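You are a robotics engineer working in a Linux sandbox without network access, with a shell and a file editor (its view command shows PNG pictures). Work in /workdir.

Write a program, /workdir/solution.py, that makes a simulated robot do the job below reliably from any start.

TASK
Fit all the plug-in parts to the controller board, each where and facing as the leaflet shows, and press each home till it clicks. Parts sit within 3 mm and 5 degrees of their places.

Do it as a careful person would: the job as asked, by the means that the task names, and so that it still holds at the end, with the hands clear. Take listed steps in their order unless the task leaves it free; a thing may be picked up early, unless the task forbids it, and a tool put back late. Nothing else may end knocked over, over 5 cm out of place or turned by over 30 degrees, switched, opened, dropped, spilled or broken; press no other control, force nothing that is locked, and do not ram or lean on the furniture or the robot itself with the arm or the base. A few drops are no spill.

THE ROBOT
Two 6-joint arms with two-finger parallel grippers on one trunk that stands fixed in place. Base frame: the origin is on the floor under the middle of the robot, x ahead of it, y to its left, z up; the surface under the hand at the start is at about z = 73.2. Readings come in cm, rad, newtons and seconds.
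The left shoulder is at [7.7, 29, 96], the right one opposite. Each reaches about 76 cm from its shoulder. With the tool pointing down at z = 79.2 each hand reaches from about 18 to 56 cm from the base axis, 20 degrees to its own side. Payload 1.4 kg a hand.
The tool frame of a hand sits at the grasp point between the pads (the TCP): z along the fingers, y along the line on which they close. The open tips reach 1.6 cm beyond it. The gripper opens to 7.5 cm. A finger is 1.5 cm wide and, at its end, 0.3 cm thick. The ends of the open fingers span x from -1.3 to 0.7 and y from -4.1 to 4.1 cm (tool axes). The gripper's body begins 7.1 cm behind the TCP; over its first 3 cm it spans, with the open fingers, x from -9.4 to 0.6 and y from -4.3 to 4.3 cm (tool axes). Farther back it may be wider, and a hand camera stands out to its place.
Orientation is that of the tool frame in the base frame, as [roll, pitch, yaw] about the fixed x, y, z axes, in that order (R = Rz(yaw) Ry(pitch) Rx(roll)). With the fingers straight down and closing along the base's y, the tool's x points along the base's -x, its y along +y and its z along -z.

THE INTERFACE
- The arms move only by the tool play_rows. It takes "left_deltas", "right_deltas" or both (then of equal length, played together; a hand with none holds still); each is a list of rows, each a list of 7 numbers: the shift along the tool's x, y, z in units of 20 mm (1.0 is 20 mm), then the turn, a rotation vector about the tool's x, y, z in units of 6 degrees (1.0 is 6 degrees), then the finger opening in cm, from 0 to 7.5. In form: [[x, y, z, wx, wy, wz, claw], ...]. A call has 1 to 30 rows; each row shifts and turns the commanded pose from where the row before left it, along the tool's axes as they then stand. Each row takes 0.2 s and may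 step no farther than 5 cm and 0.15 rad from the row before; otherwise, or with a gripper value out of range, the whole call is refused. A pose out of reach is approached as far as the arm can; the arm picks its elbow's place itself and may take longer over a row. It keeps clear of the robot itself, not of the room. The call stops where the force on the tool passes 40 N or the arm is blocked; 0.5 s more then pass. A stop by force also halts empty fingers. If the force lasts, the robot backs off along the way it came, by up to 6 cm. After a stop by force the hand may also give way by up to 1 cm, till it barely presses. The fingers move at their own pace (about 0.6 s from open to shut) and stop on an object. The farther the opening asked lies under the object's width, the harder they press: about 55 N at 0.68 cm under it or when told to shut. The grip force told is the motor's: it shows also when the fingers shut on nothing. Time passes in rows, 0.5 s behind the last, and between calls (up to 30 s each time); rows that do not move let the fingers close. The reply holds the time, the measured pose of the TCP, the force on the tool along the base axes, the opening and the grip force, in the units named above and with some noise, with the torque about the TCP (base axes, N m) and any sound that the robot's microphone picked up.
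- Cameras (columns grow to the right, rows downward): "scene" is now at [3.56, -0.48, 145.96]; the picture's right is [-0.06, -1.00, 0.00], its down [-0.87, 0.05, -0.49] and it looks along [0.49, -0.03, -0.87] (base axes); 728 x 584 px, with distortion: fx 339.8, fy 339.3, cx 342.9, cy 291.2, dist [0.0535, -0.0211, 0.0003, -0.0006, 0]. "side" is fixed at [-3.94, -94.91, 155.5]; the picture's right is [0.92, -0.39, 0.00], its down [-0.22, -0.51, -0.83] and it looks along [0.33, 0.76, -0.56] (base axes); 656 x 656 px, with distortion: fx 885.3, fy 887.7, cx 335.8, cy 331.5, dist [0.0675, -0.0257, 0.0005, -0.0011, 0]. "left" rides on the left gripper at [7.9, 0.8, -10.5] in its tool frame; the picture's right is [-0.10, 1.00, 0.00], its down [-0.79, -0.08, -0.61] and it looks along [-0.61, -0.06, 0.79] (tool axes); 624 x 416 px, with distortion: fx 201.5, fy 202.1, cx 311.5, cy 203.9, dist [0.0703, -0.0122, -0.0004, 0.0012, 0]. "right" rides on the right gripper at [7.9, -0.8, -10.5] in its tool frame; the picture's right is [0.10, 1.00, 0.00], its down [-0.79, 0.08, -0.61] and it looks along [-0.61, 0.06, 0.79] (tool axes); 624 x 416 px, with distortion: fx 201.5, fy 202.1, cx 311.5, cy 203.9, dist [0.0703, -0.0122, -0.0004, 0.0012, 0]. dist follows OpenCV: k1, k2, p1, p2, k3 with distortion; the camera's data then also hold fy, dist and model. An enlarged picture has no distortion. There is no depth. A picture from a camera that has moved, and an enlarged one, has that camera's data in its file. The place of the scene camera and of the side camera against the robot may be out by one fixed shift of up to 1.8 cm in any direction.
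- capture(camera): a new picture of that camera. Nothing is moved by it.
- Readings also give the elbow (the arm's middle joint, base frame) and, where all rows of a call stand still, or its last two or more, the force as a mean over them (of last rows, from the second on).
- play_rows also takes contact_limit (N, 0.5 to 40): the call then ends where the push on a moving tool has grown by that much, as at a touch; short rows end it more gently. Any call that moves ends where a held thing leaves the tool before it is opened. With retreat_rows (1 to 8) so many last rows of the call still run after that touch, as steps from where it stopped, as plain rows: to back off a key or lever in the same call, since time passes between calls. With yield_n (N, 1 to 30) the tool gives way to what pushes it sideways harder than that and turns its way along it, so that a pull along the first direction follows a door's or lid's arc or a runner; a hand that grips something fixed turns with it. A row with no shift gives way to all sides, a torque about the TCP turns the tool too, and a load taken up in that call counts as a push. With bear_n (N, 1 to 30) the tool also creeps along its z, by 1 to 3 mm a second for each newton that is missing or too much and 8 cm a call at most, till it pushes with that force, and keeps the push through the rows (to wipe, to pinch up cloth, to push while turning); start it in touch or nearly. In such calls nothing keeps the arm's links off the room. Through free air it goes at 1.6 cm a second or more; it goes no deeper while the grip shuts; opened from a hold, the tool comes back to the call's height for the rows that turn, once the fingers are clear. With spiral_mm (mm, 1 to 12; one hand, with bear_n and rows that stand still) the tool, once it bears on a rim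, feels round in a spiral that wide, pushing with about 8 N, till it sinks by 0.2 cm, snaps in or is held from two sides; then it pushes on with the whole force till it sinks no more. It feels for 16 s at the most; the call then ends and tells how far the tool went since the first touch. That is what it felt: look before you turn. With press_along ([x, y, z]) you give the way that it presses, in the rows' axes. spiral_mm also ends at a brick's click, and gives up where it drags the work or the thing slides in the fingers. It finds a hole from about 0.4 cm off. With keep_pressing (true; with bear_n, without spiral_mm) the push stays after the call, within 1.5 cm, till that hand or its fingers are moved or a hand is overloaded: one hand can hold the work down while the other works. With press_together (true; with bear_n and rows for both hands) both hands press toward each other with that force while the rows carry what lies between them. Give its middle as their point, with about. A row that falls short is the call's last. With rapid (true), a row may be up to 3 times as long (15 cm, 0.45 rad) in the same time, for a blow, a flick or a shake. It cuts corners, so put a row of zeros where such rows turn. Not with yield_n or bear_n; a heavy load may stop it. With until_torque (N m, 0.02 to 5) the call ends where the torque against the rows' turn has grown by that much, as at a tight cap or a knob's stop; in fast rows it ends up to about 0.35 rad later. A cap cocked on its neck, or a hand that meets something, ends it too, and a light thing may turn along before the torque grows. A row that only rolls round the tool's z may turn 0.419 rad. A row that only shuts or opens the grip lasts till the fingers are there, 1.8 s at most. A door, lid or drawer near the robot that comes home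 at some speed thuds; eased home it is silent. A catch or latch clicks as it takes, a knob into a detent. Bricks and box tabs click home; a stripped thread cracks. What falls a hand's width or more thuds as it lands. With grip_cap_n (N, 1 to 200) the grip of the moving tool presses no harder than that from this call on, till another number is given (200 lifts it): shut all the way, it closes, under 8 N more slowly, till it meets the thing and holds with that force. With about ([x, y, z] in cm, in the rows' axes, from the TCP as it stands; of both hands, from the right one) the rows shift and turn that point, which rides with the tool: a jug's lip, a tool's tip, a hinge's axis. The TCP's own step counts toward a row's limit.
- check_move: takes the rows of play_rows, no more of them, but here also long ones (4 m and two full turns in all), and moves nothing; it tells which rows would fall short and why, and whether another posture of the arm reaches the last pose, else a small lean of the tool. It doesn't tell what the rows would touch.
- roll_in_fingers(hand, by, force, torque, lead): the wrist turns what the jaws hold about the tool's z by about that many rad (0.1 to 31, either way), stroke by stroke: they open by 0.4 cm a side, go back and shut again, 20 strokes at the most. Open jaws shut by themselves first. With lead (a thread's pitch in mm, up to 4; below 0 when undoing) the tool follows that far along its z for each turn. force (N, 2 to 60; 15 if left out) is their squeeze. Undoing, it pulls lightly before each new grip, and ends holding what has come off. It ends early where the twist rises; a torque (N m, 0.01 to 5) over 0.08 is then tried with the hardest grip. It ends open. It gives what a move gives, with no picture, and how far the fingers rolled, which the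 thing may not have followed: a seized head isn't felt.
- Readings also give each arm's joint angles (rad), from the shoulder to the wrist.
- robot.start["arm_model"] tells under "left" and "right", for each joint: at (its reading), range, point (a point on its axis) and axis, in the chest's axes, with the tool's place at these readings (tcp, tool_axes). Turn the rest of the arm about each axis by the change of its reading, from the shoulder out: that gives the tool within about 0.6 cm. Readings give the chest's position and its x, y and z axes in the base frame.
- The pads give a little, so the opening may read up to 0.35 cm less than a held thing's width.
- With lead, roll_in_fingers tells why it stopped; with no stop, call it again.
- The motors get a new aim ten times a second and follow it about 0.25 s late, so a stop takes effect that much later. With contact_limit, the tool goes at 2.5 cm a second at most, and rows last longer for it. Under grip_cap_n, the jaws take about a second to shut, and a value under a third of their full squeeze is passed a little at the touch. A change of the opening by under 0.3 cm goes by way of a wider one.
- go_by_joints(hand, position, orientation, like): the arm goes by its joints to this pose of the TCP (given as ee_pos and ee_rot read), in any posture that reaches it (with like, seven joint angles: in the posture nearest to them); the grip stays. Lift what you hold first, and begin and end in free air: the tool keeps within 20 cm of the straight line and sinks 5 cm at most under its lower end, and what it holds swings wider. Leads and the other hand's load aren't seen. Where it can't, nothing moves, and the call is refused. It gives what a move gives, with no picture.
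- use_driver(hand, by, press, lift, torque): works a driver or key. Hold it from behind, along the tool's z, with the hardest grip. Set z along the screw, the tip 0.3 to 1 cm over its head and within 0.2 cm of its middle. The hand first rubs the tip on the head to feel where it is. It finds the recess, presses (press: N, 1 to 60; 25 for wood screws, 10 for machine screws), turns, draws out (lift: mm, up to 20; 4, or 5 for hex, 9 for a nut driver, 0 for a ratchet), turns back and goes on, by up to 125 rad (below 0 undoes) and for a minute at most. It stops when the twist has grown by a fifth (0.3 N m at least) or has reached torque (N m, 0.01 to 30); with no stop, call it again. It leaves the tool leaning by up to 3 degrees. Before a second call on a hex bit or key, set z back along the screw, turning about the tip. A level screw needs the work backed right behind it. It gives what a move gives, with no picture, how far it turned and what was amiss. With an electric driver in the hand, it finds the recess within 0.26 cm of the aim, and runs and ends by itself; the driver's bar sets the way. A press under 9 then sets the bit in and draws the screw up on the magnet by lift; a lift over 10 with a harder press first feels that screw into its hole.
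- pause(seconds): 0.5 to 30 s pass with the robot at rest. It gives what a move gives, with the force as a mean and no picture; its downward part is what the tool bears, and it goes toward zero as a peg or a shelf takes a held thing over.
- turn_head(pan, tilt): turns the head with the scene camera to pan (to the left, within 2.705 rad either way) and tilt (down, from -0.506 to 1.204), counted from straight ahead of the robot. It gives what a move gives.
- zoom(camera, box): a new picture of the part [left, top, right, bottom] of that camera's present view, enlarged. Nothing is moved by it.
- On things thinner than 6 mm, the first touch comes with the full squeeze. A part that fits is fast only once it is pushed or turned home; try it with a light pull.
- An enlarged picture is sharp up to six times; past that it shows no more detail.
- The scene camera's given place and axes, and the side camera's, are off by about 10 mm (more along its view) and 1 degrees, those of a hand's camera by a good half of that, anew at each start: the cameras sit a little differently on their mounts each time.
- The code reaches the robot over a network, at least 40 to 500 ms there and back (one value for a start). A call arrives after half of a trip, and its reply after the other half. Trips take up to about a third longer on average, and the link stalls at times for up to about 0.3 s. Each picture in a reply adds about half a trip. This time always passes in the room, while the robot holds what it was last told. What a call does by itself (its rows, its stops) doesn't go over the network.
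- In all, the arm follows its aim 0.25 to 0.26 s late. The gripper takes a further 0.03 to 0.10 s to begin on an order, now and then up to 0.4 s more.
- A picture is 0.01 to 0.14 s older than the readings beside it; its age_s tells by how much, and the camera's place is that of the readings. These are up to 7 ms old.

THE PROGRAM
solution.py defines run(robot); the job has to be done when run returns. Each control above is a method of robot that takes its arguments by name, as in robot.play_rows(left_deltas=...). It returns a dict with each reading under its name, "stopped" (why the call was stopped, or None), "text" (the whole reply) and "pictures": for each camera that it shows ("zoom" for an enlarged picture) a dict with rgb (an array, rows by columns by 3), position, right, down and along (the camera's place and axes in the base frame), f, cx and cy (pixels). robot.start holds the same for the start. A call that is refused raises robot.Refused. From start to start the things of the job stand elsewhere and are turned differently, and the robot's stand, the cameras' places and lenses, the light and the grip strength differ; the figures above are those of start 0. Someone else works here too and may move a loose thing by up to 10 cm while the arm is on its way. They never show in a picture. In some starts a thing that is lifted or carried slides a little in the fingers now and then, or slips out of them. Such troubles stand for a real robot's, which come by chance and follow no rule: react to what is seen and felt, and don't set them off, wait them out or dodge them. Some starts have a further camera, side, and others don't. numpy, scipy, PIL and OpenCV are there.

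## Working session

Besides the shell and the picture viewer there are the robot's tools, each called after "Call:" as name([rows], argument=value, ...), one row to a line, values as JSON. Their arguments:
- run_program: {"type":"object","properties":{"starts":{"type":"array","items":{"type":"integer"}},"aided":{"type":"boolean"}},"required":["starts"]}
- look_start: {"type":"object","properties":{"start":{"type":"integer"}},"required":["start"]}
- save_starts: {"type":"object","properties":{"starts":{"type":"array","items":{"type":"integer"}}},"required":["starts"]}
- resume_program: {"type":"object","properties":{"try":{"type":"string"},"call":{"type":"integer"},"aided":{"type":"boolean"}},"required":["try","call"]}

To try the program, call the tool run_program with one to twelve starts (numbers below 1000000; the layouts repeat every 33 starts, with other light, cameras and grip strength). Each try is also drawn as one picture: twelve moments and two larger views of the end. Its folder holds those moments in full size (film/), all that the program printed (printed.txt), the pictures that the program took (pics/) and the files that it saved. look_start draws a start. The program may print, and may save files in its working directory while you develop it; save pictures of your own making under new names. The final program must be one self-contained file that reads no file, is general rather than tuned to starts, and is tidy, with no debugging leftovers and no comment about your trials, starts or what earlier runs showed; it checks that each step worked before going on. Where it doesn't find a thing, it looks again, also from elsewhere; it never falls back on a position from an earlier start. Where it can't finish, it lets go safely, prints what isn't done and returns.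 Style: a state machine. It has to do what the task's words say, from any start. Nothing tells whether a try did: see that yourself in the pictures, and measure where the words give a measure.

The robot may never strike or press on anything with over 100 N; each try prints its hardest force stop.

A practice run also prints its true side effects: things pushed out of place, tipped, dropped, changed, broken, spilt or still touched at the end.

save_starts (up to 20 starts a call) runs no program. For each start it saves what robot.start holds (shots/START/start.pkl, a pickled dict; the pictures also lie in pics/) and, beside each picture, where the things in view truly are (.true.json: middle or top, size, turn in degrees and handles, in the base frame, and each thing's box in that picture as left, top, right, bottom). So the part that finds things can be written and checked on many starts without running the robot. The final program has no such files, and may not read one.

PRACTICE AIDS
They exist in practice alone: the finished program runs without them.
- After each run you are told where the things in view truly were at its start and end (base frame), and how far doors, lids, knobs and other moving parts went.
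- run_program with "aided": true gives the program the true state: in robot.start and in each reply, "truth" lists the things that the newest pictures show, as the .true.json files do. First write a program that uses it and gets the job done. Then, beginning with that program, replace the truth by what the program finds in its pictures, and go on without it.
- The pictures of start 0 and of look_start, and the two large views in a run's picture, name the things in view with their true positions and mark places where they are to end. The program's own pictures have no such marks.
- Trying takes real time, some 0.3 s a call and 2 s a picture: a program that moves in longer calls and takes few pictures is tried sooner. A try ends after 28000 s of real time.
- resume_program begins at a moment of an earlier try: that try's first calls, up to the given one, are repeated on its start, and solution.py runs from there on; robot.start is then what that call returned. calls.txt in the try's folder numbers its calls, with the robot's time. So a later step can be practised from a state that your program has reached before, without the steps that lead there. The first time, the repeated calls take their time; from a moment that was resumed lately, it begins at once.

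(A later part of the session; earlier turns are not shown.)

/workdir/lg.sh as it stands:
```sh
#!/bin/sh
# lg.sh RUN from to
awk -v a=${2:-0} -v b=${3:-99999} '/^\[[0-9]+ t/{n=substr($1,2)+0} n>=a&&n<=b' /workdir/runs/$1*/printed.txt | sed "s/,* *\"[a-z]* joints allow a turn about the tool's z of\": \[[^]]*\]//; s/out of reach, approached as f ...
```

```bash
cd /workdir; python view.py 031 m.jpg 420 4 269 r275 277 286 324 331 340 348; cat view.py
```

```text
"""view.py run out.jpg size cols n1 n2 ... : overlays of hand pictures (prefix r: raw, w: whole)"""
import sys;sys.path.insert(0,'/workdir/src')
from devlib import *
import job
from job import *
run=glob.glob('/workdir/runs/%s*'%sys.argv[1])[0];size=int(sys.argv[3]);cols=int(sys.argv[4])
L=pickle.load(open(run+'/log.pkl','rb'));log={e['n']:e for e in L['log']}
def picture_of(run,n):
    F=sorted(f for f in glob.glob(run+'/pics/*.png') if not os.path.basename(f).startswith('000'))
    calls=[l.split()[:4] for l in open(run+'/calls.txt')]
    ns=[int(c[0].strip('.:')) for c in calls if len(c)>1 and any(w.startswith(('zoom','capture')) for w in c[1:])]
    return load(F[ns.index(n)])
if __name__=='__main__':
    ims=[]
    for a in sys.argv[5:]:
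        n=int(a.lstrip('rw'));e=log[n];p=picture_of(run,n);items=[]
        if e['kind']:
            m=KINDS[e['kind']].model
            if 'C2' in e: items.append((m,e['C2']))
            elif e.get('found') is not None: items.append((m,inv(e['camera'])@e['found']))
            elif e.get('got') is not None: items.append((m,e['got']))
            elif e['T'] is not None: items.append((m,inv(e['camera'])@e['T']))
        if 'w' in a or not items: lo=np.zeros(2,int);hi=p.size
        else:
            uv=p.project(apply(items[0][1],m.outline));c=(uv.min(0)+uv.max(0))/2;h=np.ptp(uv,axis=0).max()*0.85
            lo=np.clip(c-h,0,p.size-60).astype(int);hi=np.clip(c+h,lo+60,p.size).astype(int)
        if 'board' in e: items.append((board_with([STEPS[k] for k in e['fitted']]),e['board']))
        s=size/max(hi-lo)
        im=cv2.resize(p.rgb[lo[1]:hi[1],lo[0]:hi[0],::-1],None,fx=s,fy=s,interpolation=cv2.INTER_CUBIC)
        hulls=gripper_hulls(inv(e['mount']),e['width']);p.blockers=hulls[:1]+hulls[3:]
        if 'r' not in a:
            for k,(m,C) in enumerate(items):
                E=Edges(m,p,C,3);p.blockers.append((m,C))
                for q in (p.project(apply(C,E.P))-lo+.5)*s-.5: cv2.circle(im,(int(q[0]*16),int(q[1]*16)),12,[(0,255,255),(255,0,255)][k],-1,cv2.LINE_AA,4)
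        ims.append(im)
    montage(ims,cols,'/workdir/tmp/'+sys.argv[2],sys.argv[5:])
```

View /workdir/tmp/m.jpg

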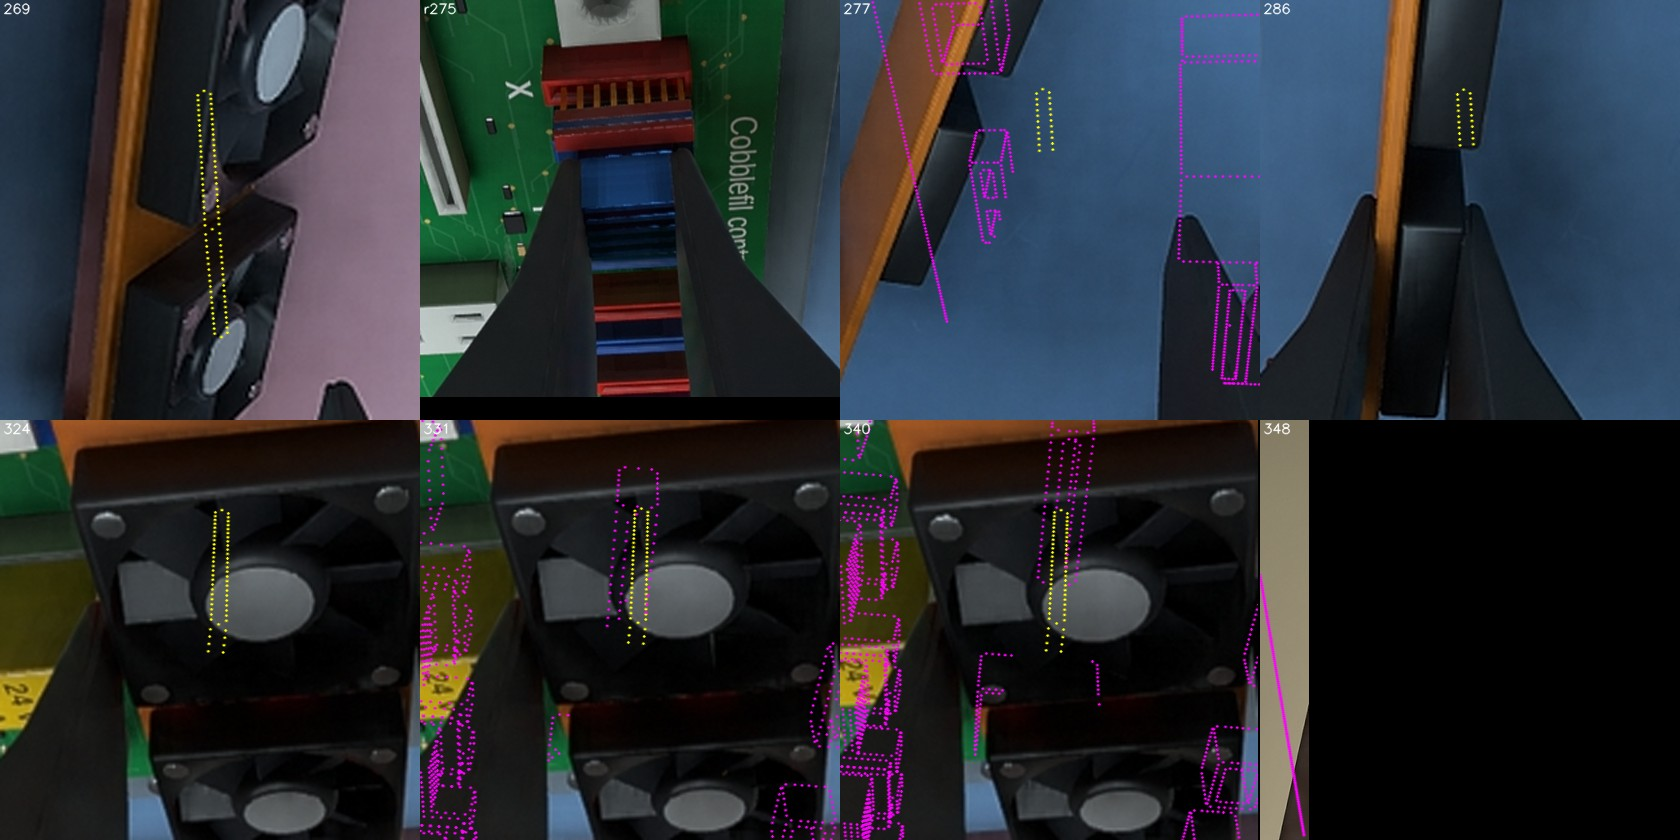

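```bash
cd /workdir; ls runs/031_start16/pics | grep png | head -5; ls runs/031_start16/pics | grep png | wc -l;  ls runs/031_start16/pics | grep png | sort -n | tail -3; grep -c zoom runs/031_start16/calls.txt; du -sh runs/031_start16; df -h /workdir | tail -1
```

```text
000_left.png
000_right.png
000_scene.png
000_side.png
005_zoom.png
268
1375_zoom.png
1386_zoom.png
1394_zoom.png
264
123M	runs/031_start16
/dev/vda        252G  2.4G   79G   3% /
```

```bash
cd /workdir; sed -i "s|F=sorted(f for f in glob.glob(run+'/pics/\*.png') if not os.path.basename(f).startswith('000'))|F=sorted((f for f in glob.glob(run+'/pics/*.png') if not os.path.basename(f).startswith('000')),key=lambda f:int(os.path.basename(f).split('_')[0]))|" view.py; grep -n "picture_of" loc.py | head -3; python view.py 031 m.jpg 380 4 269 r275 277 286 324 331 340 348
```

```text
7:def picture_of(run,n):
18:        p=picture_of(s.run,s.e['n']);p.balance(s.e['gains']);h=gripper_hulls(inv(s.e['mount']),s.width);p.blockers=h[:1]+h[3:];s.p=p;return p
```

View /workdir/tmp/m.jpg

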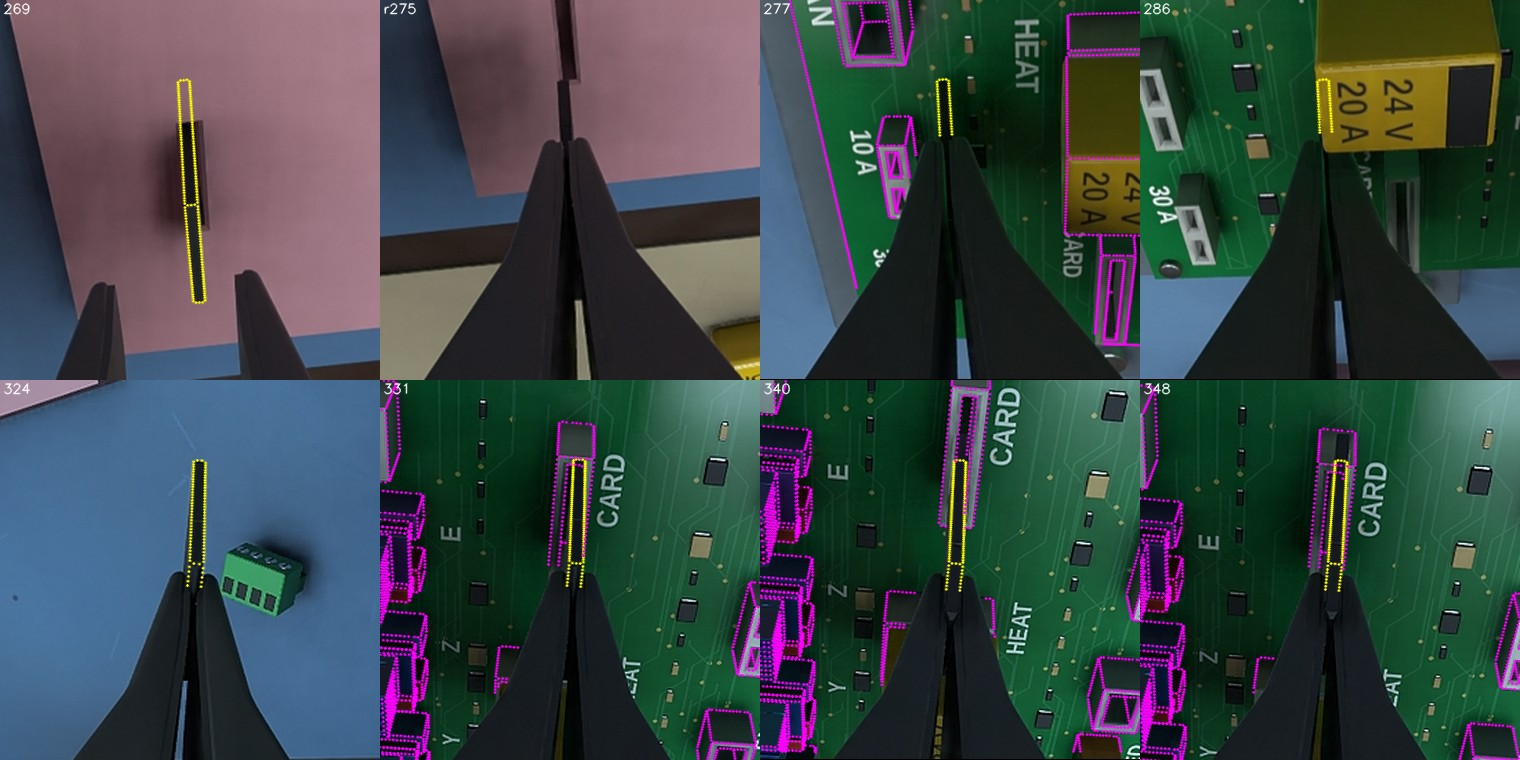

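```bash
cd /workdir; ./lg.sh 031 516 1010 150 | grep -v 'creep\|reach \| board \|\] decide\|\] lift\|\] inspect\|\] verify\|push -1.0\|\] press\|\] set_on\|\] align\|\] grasp\|STOP None' | sed 's/ true-raw.*e~/ e~/' | cut -c1-120
```

```text
[516 t803 r594] recover card
[522 t814 r603] look_around card
[532 t819 r614] find_parts card
[532 t819 r618] approach green plug
   plan 1.0 l y+0+ tip[-0.11, 0.0, 1.33] fit
   #534 locate 1.47 [ 0.7 -0.2  0.1] [-0.03  0.1  -0.01]
   plan 1.0 l y+0+ tip[-0.11, 0.0, 1.33] fit
   #541 hold 0.85 w1.39 [-0.2  0.2  0.3] [ 0.12 -0.02  0.07]
   next 0.5 l y+0+ tip[0.05, 0.01, 1.31] fit
   #543 hold 0.85 w1.39 [-0.3 -0.   0.1] [ 0.03 -0.   -0.05]
      off [-0.07  0.1   1.85] [ 0.2  0.1 -0.1] F [0. 1. 2.] e -0.06 e~-0.06
   #550 hold 0.85 w1.39 [ 0.1 -0.5  0.1] [ 0.02  0.   -0.03]
      TOUCH 0.32 [-0.17  0.04 -0.  ] [-0.2  0.  -0.2] F [-1.  1.  5.] e -0.10 e~-0.05
   #560 hold 0.85 w1.39 [-0.1  1.2  0. ] [ 0.03 -0.   -0.01]
      TOUCH 0.07 [-0.23  0.03  0.01] [-0.2  1.5  0. ] F [-2.  0.  4.] e -0.10 e~-0.03
   #571 hold 0.85 w1.39 [0.1 0.1 0.1] [ 0.02  0.   -0.02]
      TOUCH 0.58 [-0.11  0.03 -0.03] [-0.1  0.8 -0.5] F [-1.  1.  4.] e -0.12 e~0.01
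   push -14.0 [-0.  0.  9.] z 78.68 
   push -19.0 [-0.  0. 13.] z 78.50 
   push -24.0 [-0.  1. 18.] z 78.05 snap
Fitted the green plug (POWER).
[579 t893 r666] approach orange plug
   plan 1.1 r y+0- tip[0.11, 0.0, 1.33] fit
   #582 locate 1.47 [1.3 1.  1.2] [-0.04  0.16 -0.09]
   plan 1.1 r y+0- tip[0.11, 0.0, 1.33] fit
   #590 hold 0.72 w1.38 [ 0.7 -0.3 -0.4] [-0.04  0.01  0.03]
   next 0.5 r y+0- tip[0.05, 0.01, 1.53] fit
   #592 hold 0.72 w1.38 [ 0.1  0.1 -0.5] [-0.03  0.    0.05]
      off [-0.37 -0.59  1.71] [0.1 0.2 1.4] F [-0.  0.  2.] e -0.06 e~0.01
   #599 hold 0.72 w1.38 [ 0.2 -0.1  0.3] [-0.01  0.    0.01]
      TOUCH 0.91 [ 0.04  0.03 -0.02] [-0.2  0.7 -0.5] F [-2. -0.  3.] e -0.08 e~0.08
   push -14.0 [1. 1. 9.] z 79.15 
   push -19.0 [ 0.  0. 13.] z 79.07 
   push -24.0 [-2. -0. 18.] z 78.62 snap
Fitted the orange plug (BED).
[607 t939 r694] approach grey plug
   plan 1.1 r y+0- tip[0.11, 0.0, 1.33] fit
   #609 locate 1.31 [-0.9  0.2 -0.1] [ 0.12 -0.16 -0.3 ]
   plan 1.1 r y+0- tip[0.11, 0.0, 1.33] fit
   #614 hold 0.89 w1.41 [ 0.4 -3.3 -0.1] [0.1  0.02 0.03]
   next 0.6 r y+0- tip[-0.06, 0.01, 1.28] fit
   #616 hold 0.89 w1.41 [ 0.2 -0.1 -0.2] [ 0.02 -0.   -0.02]
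      off [-0.1  -0.47  1.55] [ 0.2 -0.2  1.1] F [-1. -0.  2.] e -0.06 e~-0.06
   #626 hold 0.89 w1.40 [ 0.1 -0.2  0. ] [-0.  0. -0.]
      TOUCH 0.79 [ 0.07  0.02 -0.03] [-0.4  0.8 -0.4] F [1. 0. 3.] e -0.08 e~-0.06
   push -14.0 [ 1.  0. 10.] z 78.80 
   push -19.0 [-0.  1. 13.] z 78.65 
   push -24.0 [ 1.  0. 16.] z 78.21 snap
Fitted the grey plug (FAN).
[634 t978 r721] approach red fuse
   plan 7.4 r x+75+ tip[0.0, 0.02, 0.85] pass > y+15- tip[0.03, 0.0, 1.57] gap 0.26 3.1 [32. -0. 85.]
   #636 locate 1.56 [-1.6 -0.1  0.6] [ 0.1   0.33 -0.33]
   plan 7.6 r x+75+ tip[0.0, 0.02, 0.85] pass > y+15- tip[0.03, 0.0, 1.57] gap 0.26 3.1 [32. -0. 85.]
   #641 hold 0.86 w1.77 [0.  3.5 0.3] [-0.17 -0.04 -0.09]
   next 6.6 r x+75+ tip[0.04, 0.25, 1.1] pass > y+15- tip[0.03, 0.0, 1.35] gap 0.16 2.3 [32. -0. 85.]
[641 t992 r730] meet red fuse
   #643 hold 0.86 w1.77 [ 0.1 -0.2 -0. ] [-0.03 -0.    0.05]
   #644 check every row is in reach
[645 t1003 r738] take red fuse
   #646 passed 0.66 [-0.3  0.5 -0.2] [0.01 0.04 0.  ]
   #649 passed 0.69 [ 0.3  0.3 -0.4] [-0.09 -0.08 -0.02]
   #657 hold 0.86 w1.77 [ 0.1  0.1 -0.2] [ 0.    0.01 -0.  ]
   #658 passed 0.71 [ 1.3 -0.1  0.3] [ 0.07 -0.44 -0.1 ]
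   #661 passed 0.90 [ 0.1 -0.2  0. ] [-0.07 -0.04 -0.12]
   #668 hold 0.86 w1.77 [ 0.1 -0.1 -0.1] [-0.  0.  0.]
   #669 passed 0.88 [-0.   0.2  0.4] [ 0.13 -0.03 -0.05]
   #671 passed 0.84 [-0.1 -0.2  0.1] [-0.04  0.01 -0.03]
   #679 hold 0.86 w1.77 [ 0.  -0.  -0.1] [-0.  0.  0.]
[679 t1047 r774] meet_otherwise red fuse
   next 7.1 r x+75+ tip[0.03, 0.21, 1.14] pass > y-15+ tip[-0.03, 0.0, 1.35] gap 0.11 2.3 [38. -0. 85.]
[680 t1054 r778] meet red fuse
   #682 hold 0.86 w1.76 [-0. -0. -0.] [ 0.  0. -0.]
   #683 check every row is in reach
[684 t1062 r784] take red fuse
   #685 passed 0.66 [-0.2  0.2 -0.3] [-0.07  0.04  0.02]
   #687 passed 0.63 [ 0.2  0.4 -0.3] [ 0.01 -0.06 -0.01]
   #693 hold 0.86 w1.76 [ 0.1  0.1 -0. ] [ 0.  0. -0.]
   #694 passed 0.73 [-0.4 -1.7 -0.4] [-0.59  0.08  0.01]
   #696 passed 0.85 [ 0.4  0.4 -0. ] [ 0.08 -0.13  0.03]
   #701 hold 0.86 w1.76 [ 0. -0. -0.] [-0.  0.  0.]
   #702 passed 0.71 [-0.3 -0.2 -0.1] [-0.09  0.08  0.03]
   #705 passed 0.83 [ 0.1  0.  -0. ] [ 0.01 -0.06  0.07]
   #713 hold 0.86 w1.76 [ 0.   0.1 -0. ] [-0.  0.  0.]
[713 t1099 r814] meet_otherwise red fuse
   next 9.3 r x+75+ tip[0.02, 0.21, 1.14] pass > y+15- tip[0.03, 0.0, 1.35] gap 0.14 2.3 [32. -0. 85.]
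[714 t1105 r818] meet red fuse
   #716 hold 0.86 w1.76 [-0.  -0.2 -0.1] [-0.01 -0.    0.  ]
   #717 check every row is in reach
[718 t1114 r824] take red fuse
   #719 passed 0.63 [ 0.4  0.3 -0.1] [ 0.06 -0.16 -0.05]
   #722 passed 0.78 [-0.4  0.2 -0.2] [-0.07  0.03 -0.02]
   #730 hold 0.86 w1.76 [-0.   0.1 -0.1] [ 0.01  0.01 -0.01]
   #731 passed 0.86 [ 1.6  0.8 -0.2] [ 0.14 -0.48 -0.16]
   #735 passed 0.83 [ 0.4 -0.  -0.2] [-0.11 -0.14  0.02]
   #740 hold 0.86 w1.76 [ 0.  0. -0.] [ 0. -0. -0.]
   #741 passed 0.82 [-0.4  0.2  0.2] [0.05 0.07 0.07]
   #744 passed 0.80 [ 0.1 -0.2 -0.1] [-0.09 -0.05  0.02]
   #752 hold 0.86 w1.76 [-0.  -0.1 -0.1] [-0.  0.  0.]
[752 t1156 r856] meet_otherwise red fuse
   next 9.5 r x+75+ tip[0.02, 0.21, 1.14] pass > y-15+ tip[-0.03, 0.0, 1.35] gap 0.11 2.3 [38. -0. 85.]
[753 t1162 r859] meet red fuse
   #755 hold 0.86 w1.76 [ 0.  -0.   0.1] [-0. -0.  0.]
   #756 check every row is in reach
[757 t1171 r865] take red fuse
   #758 passed 0.70 [-0.4 -0.1  0. ] [ 0.    0.09 -0.01]
   #760 passed 0.72 [ 0.3  0.1 -0.1] [-0.   -0.07 -0.08]
   #766 hold 0.86 w1.76 [0.  0.1 0. ] [ 0. -0. -0.]
   #767 passed 0.87 [-0.2 -1.3 -0.7] [-0.57  0.05 -0.02]
   #771 passed 0.87 [ 0.2  0.4 -0.2] [ 0.04 -0.08  0.06]
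   #776 hold 0.86 w1.76 [-0. -0. -0.] [-0.  0.  0.]
   #777 passed 0.70 [-0.3 -0.1 -0.1] [-0.06  0.07  0.03]
   #781 passed 0.73 [-0. -0.  0.] [ 0.01 -0.03  0.02]
   #788 hold 0.86 w1.76 [0.1 0.  0. ] [ 0. -0. -0.]
[788 t1209 r895] meet_otherwise red fuse
   next 11.1 r x+75+ tip[0.02, 0.21, 1.13] pass > y+30- tip[-0.05, 0.0, 1.48] gap 0.06 1.9 [38.  0. 86.]
[789 t1215 r899] meet red fuse
   #791 hold 0.86 w1.76 [-0.1  0.1 -0.1] [ 0.01  0.   -0.01]
   #792 check every row is in reach
[793 t1224 r905] take red fuse
   #794 passed 0.70 [ 0.   0.1 -0.2] [-0.05 -0.01 -0.02]
   #796 passed 0.59 [ 0.3 -0.2 -0.1] [-0.09 -0.07 -0.01]
   #803 hold 0.86 w1.76 [ 0.  0. -0.] [ 0. -0. -0.]
   #804 passed 0.73 [ 1.   0.9 -0.2] [ 0.08 -0.31 -0.08]
   #808 passed 0.73 [ 0.4 -0.3 -0. ] [-0.1  -0.12 -0.03]
   #816 hold 0.86 w1.76 [ 0.  0. -0.] [-0.  0.  0.]
   #817 passed 0.71 [-0.3  0.3  0. ] [0.04 0.05 0.04]
   #822 passed 0.76 [ 0.4 -0.4 -0.1] [-0.15 -0.14 -0.  ]
   #830 hold 0.86 w1.76 [-0. -0.  0.] [-0. -0. -0.]
[830 t1271 r940] meet_otherwise red fuse
   next 11.2 r x+75+ tip[0.02, 0.23, 1.12] pass > y-30+ tip[0.05, 0.0, 1.48] gap 0.05 1.9 [37. -0. 85.]
[831 t1278 r944] meet red fuse
   #833 hold 0.86 w1.76 [-0.1 -0.5 -0. ] [-0.01 -0.    0.02]
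   #834 check every row is in reach
[835 t1286 r950] take red fuse
   #836 passed 0.75 [-0.1 -0.4 -0.1] [-0.14  0.02 -0.01]
   #838 passed 0.67 [-0.   0.7 -0.2] [ 0.04  0.02 -0.01]
   #844 hold 0.86 w1.76 [ 0.   0.1 -0. ] [0. 0. 0.]
   #845 passed 0.71 [ 1.  -1.  -0.5] [-0.4  -0.3  -0.04]
   #850 passed 0.88 [ 0.2  0.4 -0.1] [ 0.03 -0.07  0.05]
   #855 hold 0.86 w1.76 [ 0. -0. -0.] [-0.  0.  0.]
   #856 passed 0.85 [-0.2 -0.5 -0.2] [-0.26  0.01  0.12]
   #860 passed 0.64 [-0.1  0.3  0. ] [0.08 0.02 0.02]
   #866 hold 0.86 w1.76 [-0. -0. -0.] [-0.  0.  0.]
[866 t1324 r980] meet_otherwise red fuse
   next 11.8 r x+75+ tip[0.02, 0.21, 1.15] pass > y+15- tip[0.03, 0.0, 1.35] gap 0.14 2.3 [32. -0. 85.]
[867 t1329 r983] meet red fuse
   #869 hold 0.86 w1.76 [ 0.1  0.  -0. ] [-0.  0.  0.]
   #870 check every row is in reach
[871 t1338 r990] take red fuse
   #872 passed 0.70 [ 0.2  0.5 -0.1] [ 0.06 -0.12 -0.04]
   #875 passed 0.64 [ 0.1  0.2 -0.2] [-0.02 -0.07 -0.02]
[880 t1349 r998] hand_over red fuse
   #885 hold 0.72 w0.39 [-0.7 -1.3 -0.1] [-0.07  0.03 -0.05]
   next 0.9 l y+15- tip[-0.06, 0.04, 1.24] fit
   #887 hold 0.62 w0.39 [-0.3 -1.8 -0. ] [-0.   -0.01  0.01]
      off [ 0.14 -0.19  1.8 ] [-0.2  2.1  0.4] F [-6.  6.  0.] e -0.06 e~0.21
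   #891 hold 0.62 w0.39 [ 0.  -0.2  0. ] [-0. -0.  0.]
      TOUCH 0.90 [0.01 0.02 0.02] [ 0.3 -0.6 -0.1] F [-3.  3.  4.] e -0.04 e~0.10
   push -14.0 [-2.  1. 10.] z 78.52 
   push -19.0 [ 0. -1. 16.] z 78.17 snap
Fitted the red fuse (10 A).
[898 t1376 r1018] approach green fuse
   plan 9.5 r x-90+ tip[0.0, -0.16, 1.44] put [27.  3. 73.]
   #901 locate 1.48 [-0.4 -2.   0.4] [ 0.1  -0.16 -0.33]
   plan 9.5 r x-90+ tip[0.0, -0.16, 1.44] put [27.  3. 73.]
   #906 hold 0.59 w1.78 [ 0.4 -0.6 -0.3] [ 0.28 -0.06  0.15]
   next 8.8 r x-90+ tip[0.06, 0.06, 1.53] put [27.  3. 73.]
[906 t1396 r1029] put_down green fuse
[911 t1409 r1037] approach green fuse
   plan 6.5 l x-90- tip[0.0, -0.16, 0.93] pass > y+15- tip[0.03, 0.0, 1.35] gap 0.26 3.4 [31.  0. 85.]
   #914 locate 1.39 [ 29.8 175.7   8.6] [-0.48 -1.47 -0.21]
   plan 7.9 l x+75+ tip[0.0, 0.02, 0.85] pass > y+15- tip[0.03, 0.0, 1.57] gap 0.26 3.1 [37.  0. 85.]
   #916 play_rows STOP stopped in row 4 (left hand): the force on the tool passed its limit at 40 N (the readings HEARD 
   #919 hold 0.81 w1.70 [0.2 1.3 0. ] [-0.25 -0.01 -0.12]
   next 6.1 l x+75+ tip[0.01, 0.06, 1.01] pass > y+0- tip[0.11, 0.0, 1.43] gap 0.18 3.0 [38.  0. 85.]
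[919 t1429 r1050] meet green fuse
   #921 hold 0.81 w1.70 [ 0.5  0.  -0.6] [ 0.   -0.    0.01]
   #922 check every row is in reach
[923 t1440 r1057] take green fuse
   #924 passed 0.70 [-1.8  0.7  0.2] [0.19 0.51 0.1 ]
   #929 passed 0.72 [-0.   0.   0.2] [ 0.03 -0.02  0.03]
   #935 hold 0.81 w1.70 [-0.  -0.   0.1] [-0. -0.  0.]
   #936 passed 0.68 [-0.   0.7  0. ] [ 0.17 -0.03 -0.  ]
   #941 passed 0.73 [-0.1 -0.   0.1] [-0.03  0.01  0.02]
   #947 hold 0.81 w1.70 [-0.1 -0.1  0.1] [ 0. -0. -0.]
   #948 passed 0.74 [-0.9  0.1  0. ] [0.01 0.21 0.04]
   #953 passed 0.67 [0.6 0.1 0.2] [ 0.01 -0.16  0.01]
   #959 hold 0.81 w1.70 [ 0. -0. -0.] [-0.  0.  0.]
[959 t1481 r1086] meet_otherwise green fuse
   next 6.0 l x+75+ tip[0.02, 0.05, 1.01] pass > y+0+ tip[-0.11, 0.0, 1.43] gap 0.20 3.0 [38.  0. 85.]
[960 t1487 r1090] meet green fuse
   #962 hold 0.81 w1.70 [ 0.2 -0.2 -0.1] [ 0.  0. -0.]
   #963 check every row is in reach
[964 t1496 r1095] take green fuse
   #965 passed 0.84 [ 0.3 -0.8 -0.5] [-0.38 -0.12 -0.09]
   #970 passed 0.59 [ 0.1  0.5 -0.2] [ 0.11 -0.04 -0.03]
   #978 hold 0.81 w1.70 [-0.1  0.  -0. ] [ 0.   -0.01 -0.01]
   #979 passed 0.83 [ 1.5 -1.2 -1. ] [-0.55 -0.41 -0.05]
   #984 passed 0.85 [ 0.2  0.4 -0.1] [ 0.08 -0.01 -0.06]
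   #991 hold 0.81 w1.70 [-0. -0. -0.] [-0. -0.  0.]
   #992 passed 0.70 [0.1 0.1 0. ] [ 0.03 -0.04  0.03]
   #998 passed 0.66 [0.1 0.2 0. ] [ 0.08 -0.04  0.02]
   #1006 hold 0.81 w1.70 [0.1 0.2 0.2] [-0.01  0.    0.  ]
[1006 t1548 r1131] meet_otherwise green fuse
   next 6.3 l x+75+ tip[0.02, 0.05, 1.01] pass > y+15- tip[0.03, 0.0, 1.57] gap 0.19 2.8 [37.  0. 85.]
[1007 t1554 r1134] meet green fuse
   #1009 hold 0.81 w1.70 [ 0.1 -0.1  0.1] [ 0.01  0.01 -0.02]
   #1010 check every row is in reach
```

```bash
cd /workdir; ./lg.sh 031 641 720 150 | grep 'reach \|passed\|hold' | cut -c1-80; python view.py 031 m.jpg 380 4 641 r643 r649 r657 r661 r687 r875 r885
```

```text
   #643 hold 0.86 w1.77 [ 0.1 -0.2 -0. ] [-0.03 -0.    0.05]
   #646 passed 0.66 [-0.3  0.5 -0.2] [0.01 0.04 0.  ]
   reach 2 calls [0.   0.11 0.09]
   #649 passed 0.69 [ 0.3  0.3 -0.4] [-0.09 -0.08 -0.02]
   reach 4 calls [ 0.11  0.27 -0.16]
   #657 hold 0.86 w1.77 [ 0.1  0.1 -0.2] [ 0.    0.01 -0.  ]
   #658 passed 0.71 [ 1.3 -0.1  0.3] [ 0.07 -0.44 -0.1 ]
   reach 2 calls [ 0.04 -0.02  0.14]
   #661 passed 0.90 [ 0.1 -0.2  0. ] [-0.07 -0.04 -0.12]
   reach 3 calls [-0.1  -0.03 -0.08]
   #668 hold 0.86 w1.77 [ 0.1 -0.1 -0.1] [-0.  0.  0.]
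   #669 passed 0.88 [-0.   0.2  0.4] [ 0.13 -0.03 -0.05]
   reach 1 calls [ 0.1   0.07 -0.01]
   #671 passed 0.84 [-0.1 -0.2  0.1] [-0.04  0.01 -0.03]
   reach 4 calls [ 0.09 -0.07 -0.13]
   #679 hold 0.86 w1.77 [ 0.  -0.  -0.1] [-0.  0.  0.]
   #682 hold 0.86 w1.76 [-0. -0. -0.] [ 0.  0. -0.]
   #685 passed 0.66 [-0.2  0.2 -0.3] [-0.07  0.04  0.02]
   reach 1 calls [ 0.06  0.11 -0.01]
   #687 passed 0.63 [ 0.2  0.4 -0.3] [ 0.01 -0.06 -0.01]
   reach 4 calls [-0.11 -0.41 -0.13]
   #693 hold 0.86 w1.76 [ 0.1  0.1 -0. ] [ 0.  0. -0.]
   #694 passed 0.73 [-0.4 -1.7 -0.4] [-0.59  0.08  0.01]
   reach 1 calls [0.06 0.07 0.04]
   #696 passed 0.85 [ 0.4  0.4 -0. ] [ 0.08 -0.13  0.03]
   reach 1 calls [0.03 0.1  0.11]
   #701 hold 0.86 w1.76 [ 0. -0. -0.] [-0.  0.  0.]
   #702 passed 0.71 [-0.3 -0.2 -0.1] [-0.09  0.08  0.03]
   reach 2 calls [ 0.   -0.12  0.02]
   #705 passed 0.83 [ 0.1  0.  -0. ] [ 0.01 -0.06  0.07]
   reach 4 calls [ 0.01  0.32 -0.1 ]
   #713 hold 0.86 w1.76 [ 0.   0.1 -0. ] [-0.  0.  0.]
   #716 hold 0.86 w1.76 [-0.  -0.2 -0.1] [-0.01 -0.    0.  ]
   #719 passed 0.63 [ 0.4  0.3 -0.1] [ 0.06 -0.16 -0.05]
   reach 2 calls [ 0.05 -0.04  0.05]
   #722 passed 0.78 [-0.4  0.2 -0.2] [-0.07  0.03 -0.02]
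   reach 4 calls [-0.12 -0.23  0.03]
   #730 hold 0.86 w1.76 [-0.   0.1 -0.1] [ 0.01  0.01 -0.01]
   #731 passed 0.86 [ 1.6  0.8 -0.2] [ 0.14 -0.48 -0.16]
   reach 3 calls [-0.06 -0.03  0.13]
   #735 passed 0.83 [ 0.4 -0.  -0.2] [-0.11 -0.14  0.02]
   reach 1 calls [0.07 0.07 0.07]
   #740 hold 0.86 w1.76 [ 0.  0. -0.] [ 0. -0. -0.]
   #741 passed 0.82 [-0.4  0.2  0.2] [0.05 0.07 0.07]
   reach 2 calls [0.05 0.07 0.1 ]
   #744 passed 0.80 [ 0.1 -0.2 -0.1] [-0.09 -0.05  0.02]
   reach 4 calls [-0.09 -0.32 -0.02]
   #752 hold 0.86 w1.76 [-0.  -0.1 -0.1] [-0.  0.  0.]
```

View /workdir/tmp/m.jpg

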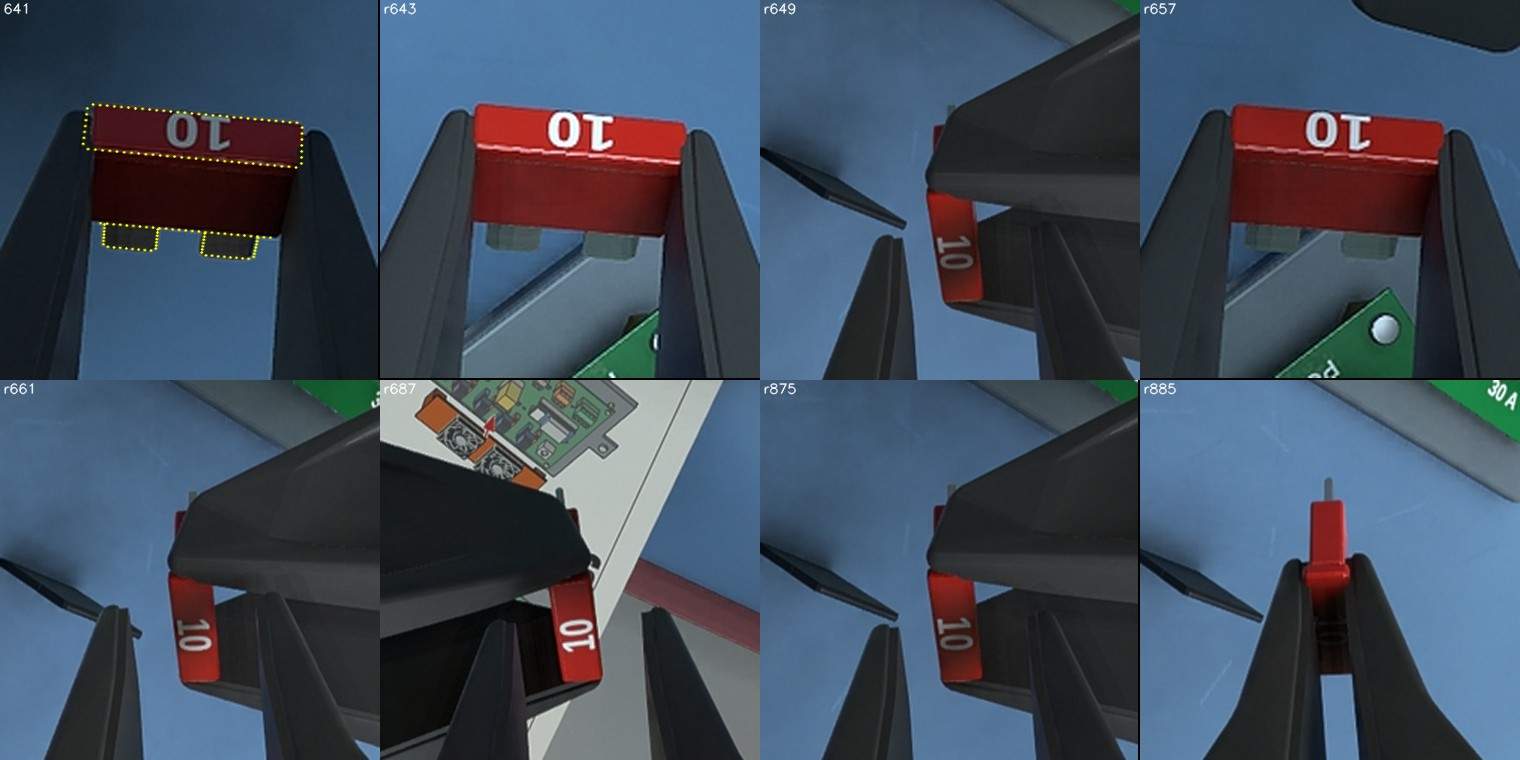

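```bash
cd /workdir; ./lg.sh 031 1036 1250 150 | grep -v 'creep\|reach \| board \|\] decide\|\] lift\|\] inspect\|\] verify\|push -1.0\|\] press\|\] set_on\|\] align\|STOP None' | sed 's/ true-raw.*e~/ e~/' | cut -c1-130; grep -A14 "set_on card" runs/025*/printed.txt | grep 'TOUCH\|push' | cut -c1-120
```

```text
   push -14.0 [-1.  1. 10.] z 78.72 
   push -19.0 [ 2.  2. 14.] z 78.38 snap
Fitted the green fuse (30 A).
[1050 t1616 r1178] approach bridge
   plan 2.1 r y-15+ tip[1.2, 0.0, 3.34] fit
   #1052 locate 1.78 [-0.5 -1.8  0.3] [-0.33  0.32  0.2 ]
   plan 2.1 r y-15+ tip[1.2, 0.0, 3.34] fit
[1052 t1620 r1180] grasp bridge
TROUBLE the fingers missed the bridge
[1060 t1633 r1186] recover bridge
[1063 t1640 r1189] look_around bridge
[1072 t1642 r1199] find_parts bridge
[1072 t1642 r1203] approach bridge
   plan 8.5 r ?+45- tip[0.0, -0.66, 3.76] drop [ 23. -20.  73.]
   #1074 locate 1.39 [-0.5 -0.7  0.1] [-0.19  0.26  0.1 ]
   plan 8.5 r ?+45- tip[-0.01, -0.7, 3.77] drop [ 23. -20.  74.]
[1074 t1658 r1210] grasp bridge
[1082 t1672 r1217] put_down bridge
[1087 t1684 r1225] approach bridge
   plan 9.2 r ?+135+ tip[-0.3, -0.68, 3.79] drop [ 23. -20.  74.]
   #1089 locate 1.11 [-1.9 40.  -0.4] [-1.13 -0.27  0.69]
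   plan 6.3 r z+0+ tip[1.12, -0.97, 3.42] pass > y-15+ tip[-1.26, 0.0, 3.34] gap 0.54 2.2 [30. -1. 85.]
[1089 t1688 r1234] grasp bridge
   #1102 hold 0.85 w1.22 [-0.1  0.5  0.6] [-0.   -0.03  0.03]
   next 5.2 r z+0+ tip[1.35, -1.03, 3.45] pass > y-15+ tip[-1.26, 0.0, 3.34] gap 0.78 2.4 [30. -1. 85.]
[1102 t1712 r1245] meet bridge
   #1104 hold 0.85 w1.22 [ 0.  0. -0.] [0. 0. 0.]
   #1105 check every row is in reach
[1106 t1721 r1251] take bridge
   #1107 passed 0.77 [-0.4 -0.6 -0.5] [0.09 0.01 0.12]
   #1110 passed 0.73 [-0.2 -0.3 -0.4] [-0.09 -0.04  0.17]
[1112 t1729 r1258] hand_over bridge
   #1117 hold 0.77 w4.24 [-0.1  0.  -0.1] [-0.01 -0.02  0.06]
   next 2.0 l y-15+ tip[-1.33, 0.01, 3.2] fit
   #1119 hold 0.77 w4.24 [ 0.  -0.1 -0. ] [ 0.07  0.01 -0.03]
      off [-0.29 -0.29  1.72] [-0.5 -0.   0.2] F [-7.  6. -1.] e -0.06 e~-0.10
   #1130 hold 0.77 w4.24 [ 0.  -0.3  0. ] [-0.02 -0.    0.02]
      TOUCH 0.40 [-0.09  0.02 -0.2 ] [ 0.  -0.1  0. ] F [ 4. -5.  7.] e -0.02 e~-0.08
   #1143 hold 0.77 w4.24 [-0.1  0.7  0. ] [ 0.01 -0.   -0.01]
      TOUCH 0.24 [-0.33  0.04 -0.  ] [-0.9 -0.  -0. ] F [ 6. -6.  8.] e -0.32 e~-0.08
   #1154 hold 0.77 w4.24 [-0.1 -0.4 -0.1] [-0.01  0.   -0.01]
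      TOUCH 0.26 [-0.21  0.05  0.02] [-0.   0.   0.1] F [-2.  1.  5.] e -0.30 e~-0.03
   #1163 hold 0.77 w4.24 [ 0.1 -0.2 -0.1] [-0.02 -0.    0.01]
      TOUCH 0.27 [-0.25  0.03 -0.08] [-0.2  0.  -0. ] F [ 5. -4.  6.] e -0.34 e~-0.07
   #1171 hold 0.77 w4.23 [-0.2  0.2  0.1] [ 0.02 -0.   -0.04]
      TOUCH 0.09 [0.14 0.13 0.01] [0.1 0.2 0.2] F [ 1. -0.  6.] e -0.06 e~0.05
   #1179 hold 0.77 w4.23 [ 0.1  0.  -0. ] [-0.02 -0.    0.02]
      TOUCH 0.46 [-0.08  0.03 -0.19] [-0.4 -0.3 -0. ] F [ 2. -1.  5.] e -0.06 e~0.06
   #1189 hold 0.77 w4.23 [-0.1  0.2  0. ] [ 0.01  0.   -0.01]
      TOUCH 0.42 [-0.27  0.05  0.06] [-0.3 -0.3 -0.1] F [-5.  3.  2.] e -0.32 e~0.02
   #1197 hold 0.77 w4.23 [ 0.1 -0.3 -0. ] [-0.03 -0.    0.02]
      TOUCH 0.49 [-0.25  0.03 -0.11] [-0.2 -0.  -0.1] F [ 5. -4.  6.] e -0.34 e~0.05
   #1208 hold 0.77 w4.23 [ 0.  -0.2 -0. ] [ 0.01  0.   -0.  ]
      TOUCH 0.41 [-0.21  0.03  0.04] [-0.2  0.3 -0.1] F [ 2. -2.  4.] e -0.34 e~-0.03
   #1219 hold 0.77 w4.23 [-0.1  0.5  0. ] [ 0.02  0.   -0.02]
      TOUCH 0.26 [0.14 0.04 0.03] [-0.1  0.2  0.2] F [ 3. -4.  8.] e -0.08 e~0.06
TROUBLE the bridge doesn't find its socket
[1220 t1866 r1346] recover bridge
[1226 t1880 r1353] look_around bridge
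[1236 t1884 r1363] find_parts bridge
[1236 t1884 r1364] approach bridge
   plan 2.3 r y+0+ tip[1.12, 0.0, 3.2] fit
   #1238 locate 1.26 [ 1.2 -0.6  0.7] [-0.11  0.31  0.43]
   plan 2.3 r y+0+ tip[1.12, 0.0, 3.2] fit
[1238 t1897 r1369] grasp bridge
   #1250 hold 0.75 w4.28 [-1.  -0.5  0.6] [ 0.06 -0.01 -0.08]
   next 1.7 r y+0+ tip[0.93, -0.01, 2.65] fit
   #1252 hold 0.75 w4.28 [-0.4 -0.   0. ] [ 0.03 -0.01 -0.03]
      off [-0.57  0.36  1.16] [1.2 0.8 1.4] F [-7. -4. -1.] e -0.06 e~-0.03
```

```bash
cd /workdir; ./lg.sh 031 1052 1060 150; grep -n "TOUCH\|push\|Fitted" runs/025*/printed.txt | head -12 | cut -c1-130; python view.py 031 m.jpg 520 3 1052 1074 1089
```

```text
[1052 t1620 r1180] grasp bridge
   reach 2 calls [0.03 0.17 0.14]
   reach 5 calls [0.14 0.49 0.56]
TROUBLE the fingers missed the bridge
[1060 t1633 r1186] recover bridge
211:   push -14.0 [-0. -1. 12.] 
213:   push -19.0 [-1. -1. 16.] 
215:   push -24.0 [-3. -2. 21.] 
217:   push -29.0 [-3. -1. 25.] 
219:   push -34.0 [ 0. -0. 28.] 
224:   push -1.0 [-2. -0.  8.] 
304:   push -14.0 [-1.  0.  7.] 
307:   push -19.0 [ 2.  1. 10.] snap
312:   push -1.0 [-3. -1.  1.] 
318:Fitted the card (CARD).
402:   push -14.0 [ 1.  0. 11.] 
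404:   push -19.0 [-1.  1. 14.] 
```

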